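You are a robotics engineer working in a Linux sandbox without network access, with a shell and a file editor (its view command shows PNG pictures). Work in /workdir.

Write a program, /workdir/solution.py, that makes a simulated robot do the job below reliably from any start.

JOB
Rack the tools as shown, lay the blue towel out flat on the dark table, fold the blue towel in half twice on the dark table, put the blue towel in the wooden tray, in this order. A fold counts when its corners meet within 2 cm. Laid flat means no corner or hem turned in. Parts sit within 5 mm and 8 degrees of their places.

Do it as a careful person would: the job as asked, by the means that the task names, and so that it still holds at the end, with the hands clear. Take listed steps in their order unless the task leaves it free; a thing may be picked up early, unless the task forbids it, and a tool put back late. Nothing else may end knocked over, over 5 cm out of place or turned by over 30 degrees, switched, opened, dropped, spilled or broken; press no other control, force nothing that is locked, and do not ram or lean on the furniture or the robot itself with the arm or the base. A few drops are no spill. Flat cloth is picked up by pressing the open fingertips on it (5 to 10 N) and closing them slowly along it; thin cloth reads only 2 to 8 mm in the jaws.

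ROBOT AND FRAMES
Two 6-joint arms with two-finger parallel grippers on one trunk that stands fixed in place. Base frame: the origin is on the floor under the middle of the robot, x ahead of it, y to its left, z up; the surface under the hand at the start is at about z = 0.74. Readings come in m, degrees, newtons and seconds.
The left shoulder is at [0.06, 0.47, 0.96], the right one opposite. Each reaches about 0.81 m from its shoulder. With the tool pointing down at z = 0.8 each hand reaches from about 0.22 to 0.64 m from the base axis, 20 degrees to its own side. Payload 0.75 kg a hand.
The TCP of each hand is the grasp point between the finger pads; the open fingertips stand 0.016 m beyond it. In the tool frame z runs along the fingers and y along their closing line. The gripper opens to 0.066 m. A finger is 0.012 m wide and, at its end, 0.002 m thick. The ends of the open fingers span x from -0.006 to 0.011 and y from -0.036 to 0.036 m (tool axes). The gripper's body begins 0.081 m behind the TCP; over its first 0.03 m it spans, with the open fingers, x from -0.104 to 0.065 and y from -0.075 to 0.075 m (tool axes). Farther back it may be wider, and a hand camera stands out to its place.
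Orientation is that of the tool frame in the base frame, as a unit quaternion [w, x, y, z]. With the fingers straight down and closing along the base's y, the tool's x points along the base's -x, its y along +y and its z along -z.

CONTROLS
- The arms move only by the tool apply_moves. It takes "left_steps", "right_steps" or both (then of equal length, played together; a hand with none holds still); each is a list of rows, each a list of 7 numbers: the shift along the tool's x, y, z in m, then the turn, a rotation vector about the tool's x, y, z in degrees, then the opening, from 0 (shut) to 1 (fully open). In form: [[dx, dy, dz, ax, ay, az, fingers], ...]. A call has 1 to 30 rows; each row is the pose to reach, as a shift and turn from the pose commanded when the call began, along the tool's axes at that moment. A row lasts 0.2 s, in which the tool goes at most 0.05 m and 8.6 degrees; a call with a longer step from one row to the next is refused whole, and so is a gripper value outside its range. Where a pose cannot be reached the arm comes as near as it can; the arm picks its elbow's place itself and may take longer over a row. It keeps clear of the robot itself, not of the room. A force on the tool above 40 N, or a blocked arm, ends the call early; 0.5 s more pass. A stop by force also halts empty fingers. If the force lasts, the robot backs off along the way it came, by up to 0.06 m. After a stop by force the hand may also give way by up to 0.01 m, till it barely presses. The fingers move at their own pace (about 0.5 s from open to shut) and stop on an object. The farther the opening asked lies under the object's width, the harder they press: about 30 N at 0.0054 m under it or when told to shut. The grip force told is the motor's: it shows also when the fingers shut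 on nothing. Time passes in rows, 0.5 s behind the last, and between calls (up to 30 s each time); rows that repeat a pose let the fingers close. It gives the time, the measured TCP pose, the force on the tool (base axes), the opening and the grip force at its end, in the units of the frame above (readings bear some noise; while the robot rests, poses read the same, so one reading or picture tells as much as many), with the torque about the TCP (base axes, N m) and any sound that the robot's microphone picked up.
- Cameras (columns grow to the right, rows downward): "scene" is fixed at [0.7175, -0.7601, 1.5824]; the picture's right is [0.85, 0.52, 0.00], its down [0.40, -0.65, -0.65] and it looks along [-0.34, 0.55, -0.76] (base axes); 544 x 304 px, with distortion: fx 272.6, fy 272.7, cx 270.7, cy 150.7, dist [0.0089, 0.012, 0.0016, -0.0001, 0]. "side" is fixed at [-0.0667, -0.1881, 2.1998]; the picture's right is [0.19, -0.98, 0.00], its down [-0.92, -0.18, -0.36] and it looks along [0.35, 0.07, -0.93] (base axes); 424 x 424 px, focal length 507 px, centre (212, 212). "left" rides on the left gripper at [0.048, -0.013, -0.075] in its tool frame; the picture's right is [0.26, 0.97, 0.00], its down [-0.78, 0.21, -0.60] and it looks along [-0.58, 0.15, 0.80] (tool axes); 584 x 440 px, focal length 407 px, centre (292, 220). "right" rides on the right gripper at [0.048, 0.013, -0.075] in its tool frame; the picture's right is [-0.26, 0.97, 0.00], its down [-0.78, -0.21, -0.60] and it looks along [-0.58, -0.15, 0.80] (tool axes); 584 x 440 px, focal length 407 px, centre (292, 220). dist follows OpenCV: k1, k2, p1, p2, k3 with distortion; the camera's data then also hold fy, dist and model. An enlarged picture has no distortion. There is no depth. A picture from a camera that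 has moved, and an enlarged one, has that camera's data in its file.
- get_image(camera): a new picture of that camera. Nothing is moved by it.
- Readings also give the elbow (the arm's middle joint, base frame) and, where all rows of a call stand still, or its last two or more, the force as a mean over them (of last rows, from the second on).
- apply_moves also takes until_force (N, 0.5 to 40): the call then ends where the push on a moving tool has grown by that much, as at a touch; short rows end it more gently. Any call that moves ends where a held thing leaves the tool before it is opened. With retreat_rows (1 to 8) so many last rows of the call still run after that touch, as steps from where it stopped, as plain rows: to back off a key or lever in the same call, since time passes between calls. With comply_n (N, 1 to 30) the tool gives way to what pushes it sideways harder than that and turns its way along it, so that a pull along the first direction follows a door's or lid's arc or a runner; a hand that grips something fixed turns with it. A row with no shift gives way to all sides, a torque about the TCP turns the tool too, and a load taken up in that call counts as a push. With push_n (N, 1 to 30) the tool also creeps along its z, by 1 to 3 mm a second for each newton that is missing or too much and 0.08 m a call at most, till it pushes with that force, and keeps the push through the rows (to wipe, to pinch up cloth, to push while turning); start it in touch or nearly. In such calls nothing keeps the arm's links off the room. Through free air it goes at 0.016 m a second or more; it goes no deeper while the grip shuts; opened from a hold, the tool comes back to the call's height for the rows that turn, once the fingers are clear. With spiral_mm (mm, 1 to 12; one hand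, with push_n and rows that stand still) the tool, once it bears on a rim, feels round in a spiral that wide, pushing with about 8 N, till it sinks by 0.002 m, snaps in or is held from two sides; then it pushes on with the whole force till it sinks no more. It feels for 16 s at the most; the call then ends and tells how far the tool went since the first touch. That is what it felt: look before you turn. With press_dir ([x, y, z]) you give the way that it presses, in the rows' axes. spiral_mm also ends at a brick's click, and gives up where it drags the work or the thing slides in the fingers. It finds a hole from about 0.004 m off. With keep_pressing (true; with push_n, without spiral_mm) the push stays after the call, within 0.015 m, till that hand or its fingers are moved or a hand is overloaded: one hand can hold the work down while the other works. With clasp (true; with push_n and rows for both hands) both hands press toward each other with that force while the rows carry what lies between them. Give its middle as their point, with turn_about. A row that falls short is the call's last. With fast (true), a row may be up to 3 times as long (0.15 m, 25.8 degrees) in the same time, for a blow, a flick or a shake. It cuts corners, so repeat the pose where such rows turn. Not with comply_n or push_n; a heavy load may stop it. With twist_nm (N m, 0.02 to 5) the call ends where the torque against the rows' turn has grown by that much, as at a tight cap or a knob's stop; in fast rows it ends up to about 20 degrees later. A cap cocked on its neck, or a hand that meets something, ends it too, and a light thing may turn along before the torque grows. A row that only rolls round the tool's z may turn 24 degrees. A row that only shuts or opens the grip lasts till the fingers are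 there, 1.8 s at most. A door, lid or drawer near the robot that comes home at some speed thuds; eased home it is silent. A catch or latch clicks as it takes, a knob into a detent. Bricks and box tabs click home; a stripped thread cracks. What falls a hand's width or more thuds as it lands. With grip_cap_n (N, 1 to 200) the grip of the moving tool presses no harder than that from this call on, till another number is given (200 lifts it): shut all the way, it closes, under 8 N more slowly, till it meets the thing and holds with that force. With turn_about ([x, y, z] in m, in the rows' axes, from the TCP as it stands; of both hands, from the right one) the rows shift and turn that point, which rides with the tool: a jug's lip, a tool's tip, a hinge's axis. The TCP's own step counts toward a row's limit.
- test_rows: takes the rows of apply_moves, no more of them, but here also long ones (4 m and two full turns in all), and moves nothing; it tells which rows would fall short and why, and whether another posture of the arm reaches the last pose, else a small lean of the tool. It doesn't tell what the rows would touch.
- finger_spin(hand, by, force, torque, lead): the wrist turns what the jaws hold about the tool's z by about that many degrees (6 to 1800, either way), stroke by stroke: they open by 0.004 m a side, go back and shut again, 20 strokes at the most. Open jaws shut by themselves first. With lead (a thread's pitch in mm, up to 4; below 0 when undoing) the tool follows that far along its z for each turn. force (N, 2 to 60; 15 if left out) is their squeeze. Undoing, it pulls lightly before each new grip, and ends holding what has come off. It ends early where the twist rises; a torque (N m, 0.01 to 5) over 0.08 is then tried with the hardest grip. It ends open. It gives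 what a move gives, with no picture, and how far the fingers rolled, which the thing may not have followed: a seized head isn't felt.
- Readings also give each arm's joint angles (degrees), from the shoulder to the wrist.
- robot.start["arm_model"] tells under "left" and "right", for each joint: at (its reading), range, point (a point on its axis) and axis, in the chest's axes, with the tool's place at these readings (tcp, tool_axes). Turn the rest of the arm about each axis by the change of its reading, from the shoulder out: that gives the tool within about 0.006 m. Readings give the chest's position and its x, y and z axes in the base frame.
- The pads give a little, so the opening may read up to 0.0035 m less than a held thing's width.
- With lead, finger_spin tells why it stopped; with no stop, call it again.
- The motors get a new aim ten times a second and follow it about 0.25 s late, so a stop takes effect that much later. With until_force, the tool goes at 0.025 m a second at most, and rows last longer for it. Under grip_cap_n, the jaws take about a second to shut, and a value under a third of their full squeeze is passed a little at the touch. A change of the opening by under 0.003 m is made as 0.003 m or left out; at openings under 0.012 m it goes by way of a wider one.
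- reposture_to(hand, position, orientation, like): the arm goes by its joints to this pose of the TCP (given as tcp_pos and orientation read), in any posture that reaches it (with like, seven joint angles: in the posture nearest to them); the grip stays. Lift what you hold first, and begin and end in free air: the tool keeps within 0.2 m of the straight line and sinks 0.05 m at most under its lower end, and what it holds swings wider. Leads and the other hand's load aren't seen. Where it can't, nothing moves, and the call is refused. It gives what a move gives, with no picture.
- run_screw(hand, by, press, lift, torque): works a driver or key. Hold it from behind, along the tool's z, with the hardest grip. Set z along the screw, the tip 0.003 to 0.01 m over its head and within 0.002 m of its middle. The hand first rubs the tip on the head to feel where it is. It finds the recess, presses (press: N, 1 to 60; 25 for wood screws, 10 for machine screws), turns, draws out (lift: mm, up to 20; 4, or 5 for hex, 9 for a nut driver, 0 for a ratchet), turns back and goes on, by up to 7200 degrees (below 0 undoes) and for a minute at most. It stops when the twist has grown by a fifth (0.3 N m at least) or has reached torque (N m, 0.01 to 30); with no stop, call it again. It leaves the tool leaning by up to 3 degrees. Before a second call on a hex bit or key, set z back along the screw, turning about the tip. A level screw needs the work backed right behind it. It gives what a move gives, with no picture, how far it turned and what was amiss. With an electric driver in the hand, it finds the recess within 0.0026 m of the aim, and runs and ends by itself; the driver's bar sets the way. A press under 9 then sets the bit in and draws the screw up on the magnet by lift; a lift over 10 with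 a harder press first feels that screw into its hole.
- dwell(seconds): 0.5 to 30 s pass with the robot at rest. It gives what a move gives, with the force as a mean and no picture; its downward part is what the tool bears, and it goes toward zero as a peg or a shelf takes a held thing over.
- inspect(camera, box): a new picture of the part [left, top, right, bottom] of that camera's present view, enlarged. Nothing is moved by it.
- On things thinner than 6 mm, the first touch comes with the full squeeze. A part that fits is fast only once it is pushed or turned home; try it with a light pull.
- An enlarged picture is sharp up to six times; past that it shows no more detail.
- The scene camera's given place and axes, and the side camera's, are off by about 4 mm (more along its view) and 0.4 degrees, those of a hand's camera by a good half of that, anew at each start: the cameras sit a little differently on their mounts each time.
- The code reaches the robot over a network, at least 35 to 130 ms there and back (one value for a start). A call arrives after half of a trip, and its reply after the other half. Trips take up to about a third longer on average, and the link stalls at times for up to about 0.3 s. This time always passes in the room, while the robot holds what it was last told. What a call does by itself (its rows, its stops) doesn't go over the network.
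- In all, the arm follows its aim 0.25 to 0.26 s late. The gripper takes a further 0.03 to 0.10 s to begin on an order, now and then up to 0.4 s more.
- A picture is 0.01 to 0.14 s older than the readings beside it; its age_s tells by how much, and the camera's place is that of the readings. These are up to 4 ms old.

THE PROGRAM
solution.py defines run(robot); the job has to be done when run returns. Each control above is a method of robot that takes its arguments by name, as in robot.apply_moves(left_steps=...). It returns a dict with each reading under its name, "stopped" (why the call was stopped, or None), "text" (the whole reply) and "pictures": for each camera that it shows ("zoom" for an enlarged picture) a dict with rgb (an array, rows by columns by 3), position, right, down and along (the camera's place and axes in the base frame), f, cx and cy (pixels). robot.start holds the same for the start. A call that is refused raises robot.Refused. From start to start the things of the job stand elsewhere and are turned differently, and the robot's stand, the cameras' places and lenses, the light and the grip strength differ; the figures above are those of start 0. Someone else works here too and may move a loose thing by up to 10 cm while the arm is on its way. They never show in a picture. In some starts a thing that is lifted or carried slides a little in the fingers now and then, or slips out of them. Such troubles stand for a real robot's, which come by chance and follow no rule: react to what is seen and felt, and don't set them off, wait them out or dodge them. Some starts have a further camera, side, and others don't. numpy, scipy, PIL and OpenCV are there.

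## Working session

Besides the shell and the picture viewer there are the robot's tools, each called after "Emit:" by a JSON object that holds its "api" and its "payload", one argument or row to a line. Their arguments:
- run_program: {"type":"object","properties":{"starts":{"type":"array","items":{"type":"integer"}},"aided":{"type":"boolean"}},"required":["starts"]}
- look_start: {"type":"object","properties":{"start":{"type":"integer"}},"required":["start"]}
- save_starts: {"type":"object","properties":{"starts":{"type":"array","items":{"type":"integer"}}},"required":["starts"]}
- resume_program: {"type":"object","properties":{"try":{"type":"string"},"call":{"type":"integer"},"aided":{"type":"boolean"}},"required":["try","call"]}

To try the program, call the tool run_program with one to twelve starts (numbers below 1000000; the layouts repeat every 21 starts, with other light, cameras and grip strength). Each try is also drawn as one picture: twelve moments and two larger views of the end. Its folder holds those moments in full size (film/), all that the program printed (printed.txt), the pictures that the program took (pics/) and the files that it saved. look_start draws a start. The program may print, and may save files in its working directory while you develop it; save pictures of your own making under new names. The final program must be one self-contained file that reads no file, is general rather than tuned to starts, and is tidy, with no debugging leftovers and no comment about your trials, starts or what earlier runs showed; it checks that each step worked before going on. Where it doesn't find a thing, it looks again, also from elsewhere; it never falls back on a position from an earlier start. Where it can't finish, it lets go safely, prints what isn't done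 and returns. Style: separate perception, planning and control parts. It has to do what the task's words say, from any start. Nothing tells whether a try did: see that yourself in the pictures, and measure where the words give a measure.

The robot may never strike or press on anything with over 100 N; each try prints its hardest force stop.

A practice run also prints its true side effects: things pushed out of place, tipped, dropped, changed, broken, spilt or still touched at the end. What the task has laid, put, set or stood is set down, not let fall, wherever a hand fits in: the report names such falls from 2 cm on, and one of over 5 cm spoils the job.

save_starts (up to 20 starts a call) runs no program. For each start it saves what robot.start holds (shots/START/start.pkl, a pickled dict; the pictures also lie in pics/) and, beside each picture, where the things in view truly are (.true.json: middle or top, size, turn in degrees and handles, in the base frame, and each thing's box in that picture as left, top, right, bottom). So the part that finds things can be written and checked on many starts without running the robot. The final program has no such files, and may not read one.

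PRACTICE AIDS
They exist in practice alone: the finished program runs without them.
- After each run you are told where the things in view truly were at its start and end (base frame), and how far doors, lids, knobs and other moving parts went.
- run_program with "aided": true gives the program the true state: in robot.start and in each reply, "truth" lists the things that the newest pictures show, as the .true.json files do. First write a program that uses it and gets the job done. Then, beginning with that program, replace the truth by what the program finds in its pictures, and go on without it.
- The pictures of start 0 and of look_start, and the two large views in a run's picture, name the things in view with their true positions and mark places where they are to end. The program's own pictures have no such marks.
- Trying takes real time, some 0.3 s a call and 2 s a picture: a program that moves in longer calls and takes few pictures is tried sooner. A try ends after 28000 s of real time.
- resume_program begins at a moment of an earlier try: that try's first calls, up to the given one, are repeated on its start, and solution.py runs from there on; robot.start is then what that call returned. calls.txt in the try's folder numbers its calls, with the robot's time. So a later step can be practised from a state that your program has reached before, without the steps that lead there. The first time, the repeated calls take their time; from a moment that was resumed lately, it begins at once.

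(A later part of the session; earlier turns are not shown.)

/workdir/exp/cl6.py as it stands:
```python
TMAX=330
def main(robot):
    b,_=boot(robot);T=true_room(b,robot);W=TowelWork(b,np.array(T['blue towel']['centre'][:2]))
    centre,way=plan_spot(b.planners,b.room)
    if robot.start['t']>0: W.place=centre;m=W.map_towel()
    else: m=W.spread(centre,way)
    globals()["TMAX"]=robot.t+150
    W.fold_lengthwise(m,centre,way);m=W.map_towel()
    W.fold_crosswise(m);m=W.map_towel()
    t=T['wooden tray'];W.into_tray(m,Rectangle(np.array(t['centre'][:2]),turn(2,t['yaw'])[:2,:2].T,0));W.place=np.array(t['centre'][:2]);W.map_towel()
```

```bash
cd /workdir; ls; wc -l src/*.py exp/dev*.py exp/cl6.py; cat src/a_geometry.py
```

```text
__pycache__
cal
exp
pics
runs
shots
solution.py
src
start0
tools
view
  268 src/a_geometry.py
  215 src/b_views.py
  197 src/e_towel_sight.py
  132 src/g_planning.py
   79 src/h_towel_plan.py
  208 src/m_control.py
   27 src/p_survey.py
  348 src/r_towel.py
   54 exp/dev.py
    8 exp/dev2.py
   20 exp/dev3.py
   10 exp/cl6.py
 1566 total
"""Rack the bar tools as the leaflet shows, then spread, fold and put away the blue towel.

Parts: geometry and kinematics, perception, planning, control, and the job itself.
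Lengths are in metres, angles in degrees unless a name says otherwise, places in the base frame.
"""
from collections import namedtuple
from contextlib import suppress
from itertools import combinations

import cv2
import numpy as np
from scipy import ndimage
from scipy.spatial.transform import Rotation

# ======================================================================================
# Geometry and kinematics
# ======================================================================================

HANDS = ("left", "right")
OTHER = {"left": "right", "right": "left"}
SIDE = {"left": 1.0, "right": -1.0}
TABLE_Z = 0.74
TABLE_FRONT = 0.26
UP = np.array([0.0, 0.0, 1.0])
FINGERS_DOWN = np.diag([-1.0, 1.0, -1.0])
MAX_OPENING = 0.066
TIP_LENGTH = 0.016
CAMERA_PLACE = {"left": np.array([0.0477, -0.0125, -0.075]), "right": np.array([0.0477, 0.0125, -0.075])}

FINGERTIP = np.array([0.003, 0.0, TIP_LENGTH])
PATH_POINTS = 33

# Balls (x, y, z, radius) in the tool frame; a finger's y counts outward from its pad.
FINGER_BALLS = np.array([[-0.002, 0.001, 0.013, 0.003], [0.008, 0.001, 0.013, 0.003], [-0.004, 0.003, 0.0, 0.005],
                         [0.009, 0.003, 0.0, 0.005], [-0.008, 0.006, -0.018, 0.007], [0.013, 0.006, -0.018, 0.007],
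                         [-0.012, 0.010, -0.040, 0.010], [0.020, 0.010, -0.040, 0.010], [-0.010, 0.012, -0.064, 0.014],
                         [0.012, 0.012, -0.064, 0.014]])
GRIPPER_BALLS = np.array([[x, y, -0.096, 0.018] for x in (-0.012, 0.012) for y in np.linspace(-0.06, 0.06, 6)]
                         + [[0.054, y, -0.085, 0.014] for y in (-0.012, 0.012)]
                         + [[0.036, 0.0, -0.090, 0.014], [-0.080, 0.0, -0.113, 0.031], [-0.048, 0.0, -0.122, 0.022],
                            [0.0, 0.0, -0.125, 0.036], [0.0, 0.0, -0.160, 0.044], [0.0, 0.0, -0.200, 0.046]])

Pose = namedtuple("Pose", "p R")


class Trouble(Exception):
    """A step did not work, and no way is left to put it right."""


def unit(v):
    v = np.asarray(v, float)
    return v / np.maximum(np.linalg.norm(v, axis=-1, keepdims=True), 1e-12)


def length(v):
    return np.linalg.norm(v, axis=-1)


def wrap(angle):
    return (angle + 180.0) % 360.0 - 180.0


def bearing(v):
    return np.degrees(np.arctan2(v[..., 1], v[..., 0]))


def direction(angle):
    return np.stack([np.cos(np.radians(angle)), np.sin(np.radians(angle))], -1)


def across(v):
    """The plane vector turned a quarter turn to the left."""
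    return np.stack([-v[..., 1], v[..., 0]], -1)


def at_height(xy, z):
    xy = np.asarray(xy, float)[..., :2]
    return np.concatenate([xy, np.broadcast_to(z, xy.shape[:-1])[..., None]], -1)


def turn(axis, angle):
    """Rotation matrices about the axis 0, 1 or 2."""
    c, s = np.cos(np.radians(angle)), np.sin(np.radians(angle))
    R = np.zeros(np.shape(angle) + (3, 3))
    i, j = (axis + 1) % 3, (axis + 2) % 3
    R[..., axis, axis] = 1.0
    R[..., i, i], R[..., j, j], R[..., j, i], R[..., i, j] = c, c, s, -s
    return R


def from_rotvec(v):
    return Rotation.from_rotvec(v, degrees=True).as_matrix()


def to_rotvec(R):
    return Rotation.from_matrix(R).as_rotvec(degrees=True)


def nearest_rotation(M):
    u, _, vt = np.linalg.svd(M)
    return u @ vt


def attitude(yaw, tilt=0.0, lean=0.0):
    """Tool axes: the camera looks along yaw; the fingers are tilted that way and leant to its left."""
    return turn(2, yaw) @ turn(0, lean) @ turn(1, -np.asarray(tilt)) @ FINGERS_DOWN


def tipped(yaw, toward, angle):
    """Tool axes: first fingers down at this yaw, then tipped by the angle so that they point toward a bearing."""
    return turn(2, toward) @ turn(1, -np.asarray(angle)) @ turn(2, yaw - toward) @ FINGERS_DOWN


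def yaw_of(R):
    """The yaw that the tool would have if it were tipped back to fingers down."""
    return bearing(np.array([R[1, 1] - R[0, 0], -R[1, 0] - R[0, 1]]))


def tool_at(place, R, point=FINGERTIP):
    """The tool pose with these axes that brings a point of the tool to the place."""
    return Pose(place - R @ point, R)


def options(*ranges):
    """All combinations of the values, as one array for each range."""
    return [grid.ravel() for grid in np.meshgrid(*ranges, indexing="ij")]


def raised(pose, height):
    return Pose(pose.p + height * UP, pose.R)


def gauss_newton(residuals, x, steps, rounds, scale=None, robust_rows=None):
    """Minimise squared residuals; the first robust_rows of them count by a Cauchy loss of that scale."""
    x = np.array(x, float)
    for _ in range(rounds):
        r = residuals(x)
        J = np.stack([(residuals(x + d) - r) / d.sum() for d in np.diag(steps)], 1)
        w = np.ones(len(r))
        if scale is not None:
            w[:robust_rows] = 1.0 / (1.0 + (r[:robust_rows] / scale) ** 2)
        x -= np.linalg.lstsq(J * np.sqrt(w)[:, None], r * np.sqrt(w), rcond=None)[0]
    return x


class ArmModel:
    """Kinematics of one arm, with the errors of its joint readings and of its camera's mount."""

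    JOINTS = [0, 1, 3, 4, 5, 6]

    def __init__(self, hand, start):
        model = start["arm_model"][hand]
        chest = np.array(start["chest position"])
        points = np.array(model["point"])[self.JOINTS] + chest
        tcp = np.array(model["tcp"]) + chest
        upper = points[2] - points[1]
        self.hand = hand
        self.shoulder = points[1]
        self.upper = length(upper)
        self.fore = length(points[4] - points[2])
        self.wrist = length(tcp - points[4])
        self.sense = np.sign(model["axis"][0][2])
        outward = upper[:2] @ direction(self.sense * model["at"][0])
        self.crook = np.degrees(np.arctan2(outward, upper[2])) - model["at"][1]
        self.limits = np.array(model["range"])[self.JOINTS]
        axes = nearest_rotation(np.array(model["tool_axes"]).T)
        camera = camera_pose(start["pictures"][hand])
        self.mount = Pose(CAMERA_PLACE[hand], axes.T @ camera.R)
        self.camera_bias = camera.p - tcp - axes @ self.mount.p
        self.errors = np.zeros(12)

    def links(self, q):
        """Elbow, wrist and tool pose at true joint angles."""
        q = np.asarray(q, float)
        heading = turn(2, self.sense * q[..., 0])
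        elbow = self.shoulder + self.upper * (heading @ turn(1, q[..., 1] + self.crook))[..., 2]
        fore = heading @ turn(1, q[..., 1] + q[..., 2] - 90.0)
        wrist = elbow + self.fore * fore[..., 0]
        R = fore @ turn(0, self.sense * q[..., 3]) @ turn(1, q[..., 4]) @ turn(0, self.sense * q[..., 5]) @ turn(1, 90.0)
        return elbow, wrist, Pose(wrist + self.wrist * R[..., 2], R)

    def forward(self, q):
        return self.links(q)[2]

    def inverse(self, pose):
        """Joint angles with the elbow up and the forearm rolled least; a pose too far off gives a straight arm."""
        w = pose.p - self.wrist * pose.R[..., 2] - self.shoulder
        heading = np.degrees(np.arctan2(w[..., 1], w[..., 0]))
        d = length(w)
        a, b = self.upper, self.fore
        at_shoulder = np.degrees(np.arccos(np.clip((a * a + d * d - b * b) / (2 * a * d), -1, 1)))
        at_elbow = np.degrees(np.arccos(np.clip((d * d - a * a - b * b) / (2 * a * b), -1, 1)))
        q2 = np.degrees(np.arctan2(length(w[..., :2]), w[..., 2])) - at_shoulder - self.crook
        q3 = at_elbow + self.crook
        M = np.swapaxes(turn(2, heading) @ turn(1, q2 + q3 - 90.0), -1, -2) @ pose.R @ turn(1, -90.0)
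        way = np.where(M[..., 2, 0] > 0, -1.0, 1.0)
        q4 = np.degrees(np.arctan2(way * M[..., 1, 0], -way * M[..., 2, 0]))
        q5 = way * np.degrees(np.arccos(np.clip(M[..., 0, 0], -1, 1)))
        q6 = np.degrees(np.arctan2(way * M[..., 0, 1], way * M[..., 0, 2]))
        return np.stack([self.sense * heading, q2, q3, self.sense * q4, q5, self.sense * q6], -1)

    def ease(self, q):
        """Degrees left to the nearest joint limit, straight elbow or far-rolled forearm."""
        read = q - self.errors[:6]
        room = np.minimum(read - self.limits[:, 0], self.limits[:, 1] - read).min(-1) - 3.0
        return np.minimum(room, np.minimum(q[..., 2] - self.crook - 18.0, 75.0 - np.abs(q[..., 3])))

    def heading(self, p):
        return bearing(np.asarray(p)[..., :2] - self.shoulder[:2])

    def true_joints(self, read, angles):
        """True joint angles for a pose as read; the coarser angle readings settle a nearly straight wrist."""
        q = np.array(angles, float)[self.JOINTS]
        fine = self.inverse(read)
        return (fine if np.abs(fine - q).max() < 2.0 else q) + self.errors[:6]

    def camera_joints(self, camera):
        """The joint readings at which the camera is said to have this pose."""
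        R = camera.R @ self.mount.R.T
        return self.inverse(Pose(camera.p - self.camera_bias - R @ self.mount.p, R))

    def true_camera(self, joints, errors=None):
        e = self.errors if errors is None else errors
        tool = self.forward(joints + e[:6])
        return Pose(tool.p + tool.R @ (self.mount.p + e[6:9]), tool.R @ from_rotvec(e[9:]) @ self.mount.R)

    def glide(self, start, end, points=None, turning=None):
        """Joint path on which the TCP goes straight, or through the points, while the wrist joints turn evenly."""
        if points is None:
            points = np.linspace(self.forward(start).p, self.forward(end).p, PATH_POINTS)
        if turning is None:
            turning = np.linspace(0.0, 1.0, len(points))
        q = start + turning[:, None] * (end - start)
        for _ in range(7):
            p = self.forward(q).p
            J = np.stack([(self.forward(q + 0.01 * step).p - p) / 0.01 for step in np.eye(6)[:3]], -1)
            pull = np.linalg.solve(J @ np.swapaxes(J, 1, 2) + 1e-8 * np.eye(3), (points - p)[..., None])
            q[:, :3] += np.clip((np.swapaxes(J, 1, 2) @ pull)[..., 0], -15.0, 15.0)
        return q

    def straight(self, start, pose):
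        """Joint path on which the tool shifts and turns evenly to a pose nearby."""
        p, R = self.forward(start)
        t = np.linspace(0.0, 1.0, PATH_POINTS)[:, None]
        return self.inverse(Pose(p + t * (pose.p - p), from_rotvec(t * to_rotvec(pose.R @ R.T)) @ R))

    def balls(self, q, opening):
        """Centres and radii of balls that cover the fingers, the gripper and the arm."""
        elbow, wrist, tool = self.links(q)
        finger = FINGER_BALLS + [0.0, opening / 2, 0.0, 0.0]
        hand = np.concatenate([finger, finger * [1.0, -1.0, 1.0, 1.0], GRIPPER_BALLS])
        t = np.linspace(0.0, 1.0, 7)[1:, None]
        centres = [tool.p[..., None, :] + hand[:, :3] @ np.swapaxes(tool.R, -1, -2),
                   wrist[..., None, :] + t * (elbow - wrist)[..., None, :]]
        return np.concatenate(centres, -2), np.append(hand[:, 3], [0.042] * len(t))

    def looking_at(self, target, yaw, pitch, distance, lean=0.0):
        """The tool pose that puts the target between the fingers in the picture, seen pitch degrees off the vertical."""
        sight = unit(np.array([0.0, 0.0, TIP_LENGTH]) - self.mount.p)
        R = attitude(yaw, pitch - np.degrees(np.arctan2(-sight[0], sight[2])), lean)
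        return Pose(np.asarray(target) - R @ self.mount.p - np.asarray(distance)[..., None] * (R @ sight), R)


def camera_pose(picture):
    axes = np.array([picture["right"], picture["down"], picture["along"]], float).T
    return Pose(np.array(picture["position"], float), nearest_rotation(axes))
```

```bash
cd /workdir; cat src/h_towel_plan.py src/m_control.py
```

```text
# ======================================================================================
# Planning: where and how to work the towel
# ======================================================================================

PINCH_OPENING = 0.04
CLOTH_SQUEEZE = 15.0
GRIP_DEPTH = 0.055  # from a corner's tip to the inner finger
TILT_CREEP = 0.00012  # for each degree of tilt, pressed fingers end so much farther out
GRIP_INSET = GRIP_DEPTH * np.sqrt(0.5)
BEFORE_TABLE = TABLE_FRONT - 0.04  # cloth that hangs here is wiped straight by the table's edge as it is drawn on

# A posture on the cloth, and how far the hand goes along as the fingers close.
Pinch = namedtuple("Pinch", "posture follow")


def beyond_reach(planner, places, reach):
    return np.maximum(length(places - planner.model.shoulder[:2]) - reach, 0.0)


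def plan_lane(planners, room):
    """A free strip along which the right hand can draw out the towel: where its tip is to end, and the direction."""
    x, y, angle = options(np.arange(0.33, 0.44, 0.01), np.arange(-0.12, 0.20, 0.01), np.arange(-60.0, -19.0, 5.0))
    tip, way = np.stack([x, y], -1), direction(angle)
    entry = tip - way * ((x - BEFORE_TABLE) / way[:, 0])[:, None]
    strip = entry[:, None] + np.linspace(0.0, 1.0, 14)[:, None] * (tip + 0.39 * way - entry)[:, None]
    cost = np.maximum(0.10 - room.distance(at_height(strip, TABLE_Z), ["base plate"]), 0.0).max(-1)
    cost += 2.0 * (beyond_reach(planners["right"], entry, 0.70) + beyond_reach(planners["right"], strip[:, -1], 0.66)
                   + beyond_reach(planners["left"], tip + 0.06 * way, 0.58))
    best = np.argmin(cost + 0.01 * np.abs(angle + 45.0) / 20 + 0.05 * length(tip - [0.36, 0.04]))
    return tip[best], way[best]


def plan_spot(planners, room):
    """Middle of the place for the flat towel, and the way from its near to its far long edge."""
    x, y, angle = options(np.arange(0.39, 0.52, 0.005), np.arange(-0.22, 0.16, 0.01), np.arange(-30.0, 31.0, 5.0))
    centre, way = np.stack([x, y], -1), direction(angle)
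    u, v = options(np.linspace(-0.75, 0.75, 7) * TOWEL_SHORT, np.linspace(-0.5, 0.5, 7) * TOWEL_LONG)
    sheet = centre[:, None] + u[:, None] * way[:, None] + v[:, None] * across(way)[:, None]
    cost = np.maximum(0.06 - room.distance(at_height(sheet, TABLE_Z), ["base plate"]), 0.0).max(-1)
    cost += np.maximum(0.08 - room.distance(at_height(sheet, 0.85), ["base plate"]), 0.0).max(-1)
    cost += 2.0 * np.maximum(TABLE_FRONT + 0.035 - sheet[:, u > -0.6 * TOWEL_SHORT, 0], 0.0).max(-1)
    for hand in HANDS:
        cost += beyond_reach(planners[hand], sheet[:, (v * SIDE[hand] > 0.4 * TOWEL_LONG) & (u < 0.6 * TOWEL_SHORT)], 0.62).max(-1)
    best = np.argmin(cost + 0.01 * np.abs(angle) / 30 + 0.02 * length(centre - [0.42, -0.04]))
    return centre[best], way[best]


def plan_pinch(planner, places, inward, cost=0.0, slack=25.0, centred=False, later_turn=0.0, z=CLOTH_Z, **how):
    """The best of the places for a pinch that closes about along the inward way: (index, Pinch) or None.

    The inner finger stays at the place while the other comes to it; if centred, both meet there.
    """
    places, inward = np.atleast_2d(places), np.atleast_2d(inward)
    index, flip, off, tilt = options(np.arange(len(places)), (-90.0, 90.0), np.linspace(-slack, slack, 11), np.arange(0.0, 43.0, 6.0))
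    closing = bearing(inward)[index] + off
    follow = direction(closing) * (0.0 if centred else PINCH_OPENING / 2)
    creep = direction(closing + flip) * TILT_CREEP * tilt[:, None]
    poses = tool_at(at_height(places[index] - follow - creep, z), attitude(closing + flip, tilt))
    roll = wrap(closing + flip - planner.model.heading(places[index]))
    cost = (np.broadcast_to(cost, len(places))[index] + np.abs(off) / 20 + tilt / 30 + np.abs(roll) / 200
            + np.maximum(np.maximum(np.abs(roll), np.abs(roll + later_turn)) - 110.0, 0.0) / 20)
    cost += 10.0 * (planner.usable(Pose(poses.p + at_height(follow, 0.0), poses.R))[1] < 0)
    found = planner.choose(poses, cost, gap=0.006, opening=PINCH_OPENING, touch_table=True, **how)
    return found and (index[found[0]], Pinch(found[1], follow[found[0]]))


def plan_hold(planner, place, yaw, slack=20.0, upright=False):
    """A posture with the fingertips at the place and about this yaw; if upright, both are at the same height."""
    off, aside, angle = options(np.linspace(-slack, slack, 5), (-40.0, -20.0, 0.0, 20.0, 40.0), np.arange(0.0, 100.0, 6.0))
    toward = yaw + off + 180.0 * (aside > 0) if upright else planner.model.heading(place) + aside
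    poses = tool_at(place, tipped(yaw + off, toward, angle))
    found = planner.choose(poses, np.abs(off) / 15 + np.abs(aside) / 60 + angle / 25, gap=0.005, touch_table=True, other=False)
    if found is not None:
        return found[1]
    if upright or slack < 60.0:
        return plan_hold(planner, place, yaw, slack if upright else 60.0)
    raise Trouble("the %s arm cannot hold the towel there" % planner.arm.hand)


# ======================================================================================
# Control: moving the arms
# ======================================================================================

NO_CAP = 200.0  # the grip cap that leaves the full squeeze


class Arm:
    """What is known of one arm: its model, the joint angles last commanded and the latest readings."""

    def __init__(self, hand, start):
        self.hand = hand
        self.model = ArmModel(hand, start)
        self.take_readings(start)
        self.command = self.joints
        self.command_known = True
        self.grip = self.width

    def take_readings(self, reply):
        w, x, y, z = reply[self.hand + "_orientation"]
        self.read = Pose(np.array(reply[self.hand + "_tcp_pos"]), Rotation.from_quat([x, y, z, w]).as_matrix())
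        self.angles = [float(angle) for angle in reply[self.hand + "_joint angles"]]
        self.force = np.array(reply.get(self.hand + "_mean force", reply[self.hand + "_force"]))
        self.width = reply[self.hand + "_gripper_width"]
        self.squeeze = reply[self.hand + "_finger_force"]

    @property
    def joints(self):
        return self.model.true_joints(self.read, self.angles)

    @property
    def command(self):
        """The true joint angles that the arm would have without the sag and friction of its joints."""
        return self._sent + self.model.errors[:6]

    @command.setter
    def command(self, q):
        self._sent = q - self.model.errors[:6]

    @property
    def pose(self):
        """Where the tool truly is."""
        return self.model.forward(self.joints)

    @property
    def aim(self):
        return self.model.forward(self.command)

    @property
    def fingertip(self):
        return self.pose.p + self.pose.R @ FINGERTIP

    def allowing_for_lag(self, target):
        """The aim that brings the tool to the target if it keeps its present lag."""
        pose, aim = self.pose, self.aim
        return Pose(target.p + aim.p - pose.p, aim.R @ pose.R.T @ target.R)

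    def rows(self, path, grips):
        p, R = self.model.forward(self._sent)
        poses = self.model.forward(path - self.model.errors[:6])
        shifts, turns = (poses.p - p) @ R, to_rotvec(R.T @ poses.R)
        return np.column_stack([shifts, turns, np.clip(grips / MAX_OPENING, 0.0, 1.0)]).tolist()


def eased(count):
    """Fractions of a way for so many rows, with a gentle start and end."""
    speed = np.minimum(np.minimum(np.arange(count) + 1, count - np.arange(count)), 2.5)
    return np.cumsum(speed) / speed.sum()


def resampled(path, fractions):
    return np.stack([np.interp(fractions, np.linspace(0.0, 1.0, len(path)), column) for column in path.T], -1)


class Body:
    """Both arms and the cameras. All poses and angles are true ones; the readings' errors are dealt with here."""

    ROW_TIME = 0.2

    def __init__(self, robot):
        self.robot = robot
        self.room = Room()
        self.arms = {hand: Arm(hand, robot.start) for hand in HANDS}
        self.models = {hand: arm.model for hand, arm in self.arms.items()}
        self.planners = {hand: Planner(self.arms[hand], self.arms[OTHER[hand]], self.room) for hand in HANDS}
        self.fixed_cameras = [name for name in robot.start["pictures"] if name not in HANDS]
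        self.reply = robot.start

    def _call(self, name, **arguments):
        self.reply = getattr(self.robot, name)(**arguments)
        for arm in self.arms.values():
            arm.take_readings(self.reply)

    def look(self, camera):
        """A new view, with the robot's own parts marked as blocked."""
        picture = self.robot.get_image(camera=camera)["pictures"][camera]
        view = View(picture, self.models[camera], self.arms[camera].width) if camera in HANDS else View(picture)
        for hand, arm in self.arms.items():
            if hand != camera:
                view.hide_balls(*arm.model.balls(arm.joints, arm.width))
        return view

    def wait(self, seconds):
        self._call("dwell", seconds=seconds)

    def play(self, rows, grips=None, **how):
        """Run rows of joint angles, the same number for each hand. Returns whether all of them were run."""
        count = len(next(iter(rows.values())))
        grips = {hand: np.broadcast_to((grips or {}).get(hand, self.arms[hand].grip), count) for hand in rows}
        for part in np.array_split(np.arange(count), -(-count // 30)):
            steps = {hand + "_steps": self.arms[hand].rows(rows[hand][part], grips[hand][part]) for hand in rows}
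            self._call("apply_moves", **steps, **how)
            cut_short = bool(self.reply["stopped"]) or any("out of reach" in key for key in self.reply)
            for hand in rows:
                arm = self.arms[hand]
                arm.grip, arm.command = float(grips[hand][part[-1]]), rows[hand][part[-1]]
                if cut_short:
                    arm.command, arm.command_known = arm.joints, False
                elif "push_n" in how:
                    aim = arm.aim
                    way = aim.R @ how.get("press_dir", (0.0, 0.0, 1.0))
                    crept = way * ((arm.pose.p - aim.p) @ way + 0.003)
                    arm.command, arm.command_known = arm.model.inverse(Pose(aim.p + crept, aim.R)), False
            if cut_short:
                return False
        return True

    def follow(self, paths, speed=0.2, hold=0, grips=None, **how):
        """Lead the hands along their paths in step, at this speed at the most, and stay for some rows."""
        fine = np.linspace(0.0, 1.0, 129)
        costs = np.full(128, 1e-4)
        for hand, path in paths.items():
            q = resampled(path, fine)
            p, R = self.models[hand].forward(q)
            costs = np.max([costs, length(np.diff(p, axis=0)) / (speed * self.ROW_TIME), np.abs(np.diff(q, axis=0)).max(1) / 12.0,
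                            length(to_rotvec(np.swapaxes(R[:-1], 1, 2) @ R[1:])) / 7.8], 0)
        count = int(np.ceil(costs.sum()))
        while np.diff(eased(count), prepend=0.0).max() * costs.sum() > 1.0:
            count += 1
        stations = np.interp(np.append(eased(count), [1.0] * hold) * costs.sum(), np.append(0.0, np.cumsum(costs)), fine)
        return self.play({hand: resampled(path, stations) for hand, path in paths.items()}, grips, **how)

    def glide(self, goals, speed=0.2, hold=0, grips=None):
        """Go straight to these postures."""
        paths = {hand: self.models[hand].glide(self.arms[hand].command, goal) for hand, goal in goals.items()}
        return self.follow(paths, speed, hold, grips)

    def travel(self, goals, speed=0.2, hold=0, grips=None, gap=0.03, **how):
        """Go to these postures by free routes; both arms at once if they keep clear of each other that way."""
        for hand in goals:
            self.regain_command(hand)
        if len(goals) == 2:
            paths = {hand: self.planners[hand].route(goal, gap, other=False, **how) for hand, goal in goals.items()}
            apart = [self.planners["left"].clearance(paths["left"], other=other, **how) for other in (paths["right"], False)]
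            if (apart[0] >= np.minimum(apart[1], min(apart[0][0], apart[0][-1], 0.03))).all():
                return self.follow(paths, speed, hold, grips)
        order = sorted(goals, key=lambda hand: -self.planners[hand].clearance(goals[hand], **how))
        return all([self.follow({hand: self.planners[hand].route(goals[hand], gap, **how)}, speed, hold, grips) for hand in order])

    def shift(self, aims, speed=0.1, hold=0, grips=None, **how):
        """Move the aims straight to poses nearby."""
        paths = {hand: self.models[hand].straight(self.arms[hand].command, aim) for hand, aim in aims.items()}
        for hand, path in paths.items():
            if np.abs(np.diff(path, axis=0)).max() > 20.0:
                paths[hand] = self.models[hand].glide(self.arms[hand].command, path[-1])
        return self.follow(paths, speed, hold, grips, **how)

    def lift(self, hands, height, speed=0.1, **how):
        """Raise the hands by this height, or by as much of it as their joints allow."""
        aims = {}
        for hand in hands:
            arm = self.arms[hand]
            ease = arm.model.ease(arm.model.straight(arm.command, raised(arm.aim, height)))
            aims[hand] = raised(arm.aim, height * np.cumprod(ease[1:] > min(ease[0], 0.0) - 1.0).mean())
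        return self.shift(aims, speed, **how)

    def settle(self, targets, speed=0.08, **how):
        """Move so that the tools, not just their aims, come to the targets."""
        return self.shift({hand: self.arms[hand].allowing_for_lag(t) for hand, t in targets.items()}, speed, 1, **how)

    def set_grips(self, grips, rows=1, **how):
        """Open or shut the fingers evenly over so many rows, the arms at rest."""
        t = np.arange(1, rows + 1) / rows
        ramps = {hand: self.arms[hand].grip + t * (grip - self.arms[hand].grip) for hand, grip in grips.items()}
        return self.play({hand: np.tile(self.arms[hand].command, (rows, 1)) for hand in grips}, ramps, **how)

    def pushing(self, hands, force, way=-UP):
        """What a call needs to push with this force: one hand this way, two hands each along its fingers."""
        first, *others = hands
        return {"push_n": force} if others else {"push_n": force, "press_dir": (self.arms[first].aim.R.T @ way).tolist()}

    def press(self, hands, force, rows, way=-UP, **how):
        """Creep on till the tools push with that force."""
        return self.set_grips({hand: self.arms[hand].grip for hand in hands}, rows, **self.pushing(hands, force, way), **how)

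    def regain_command(self, hand):
        """In free air, give the arm an absolute pose again after a call that ended at an unknown one."""
        arm = self.arms[hand]
        if not arm.command_known:
            pose = raised(arm.read, 0.008)
            x, y, z, w = Rotation.from_matrix(pose.R).as_quat()
            try:
                self._call("reposture_to", hand=hand, position=pose.p.tolist(), orientation=[w, x, y, z], like=arm.angles)
            except self.robot.Refused:
                return
            arm.command, arm.command_known = arm.model.inverse(pose) + arm.model.errors[:6], True
```

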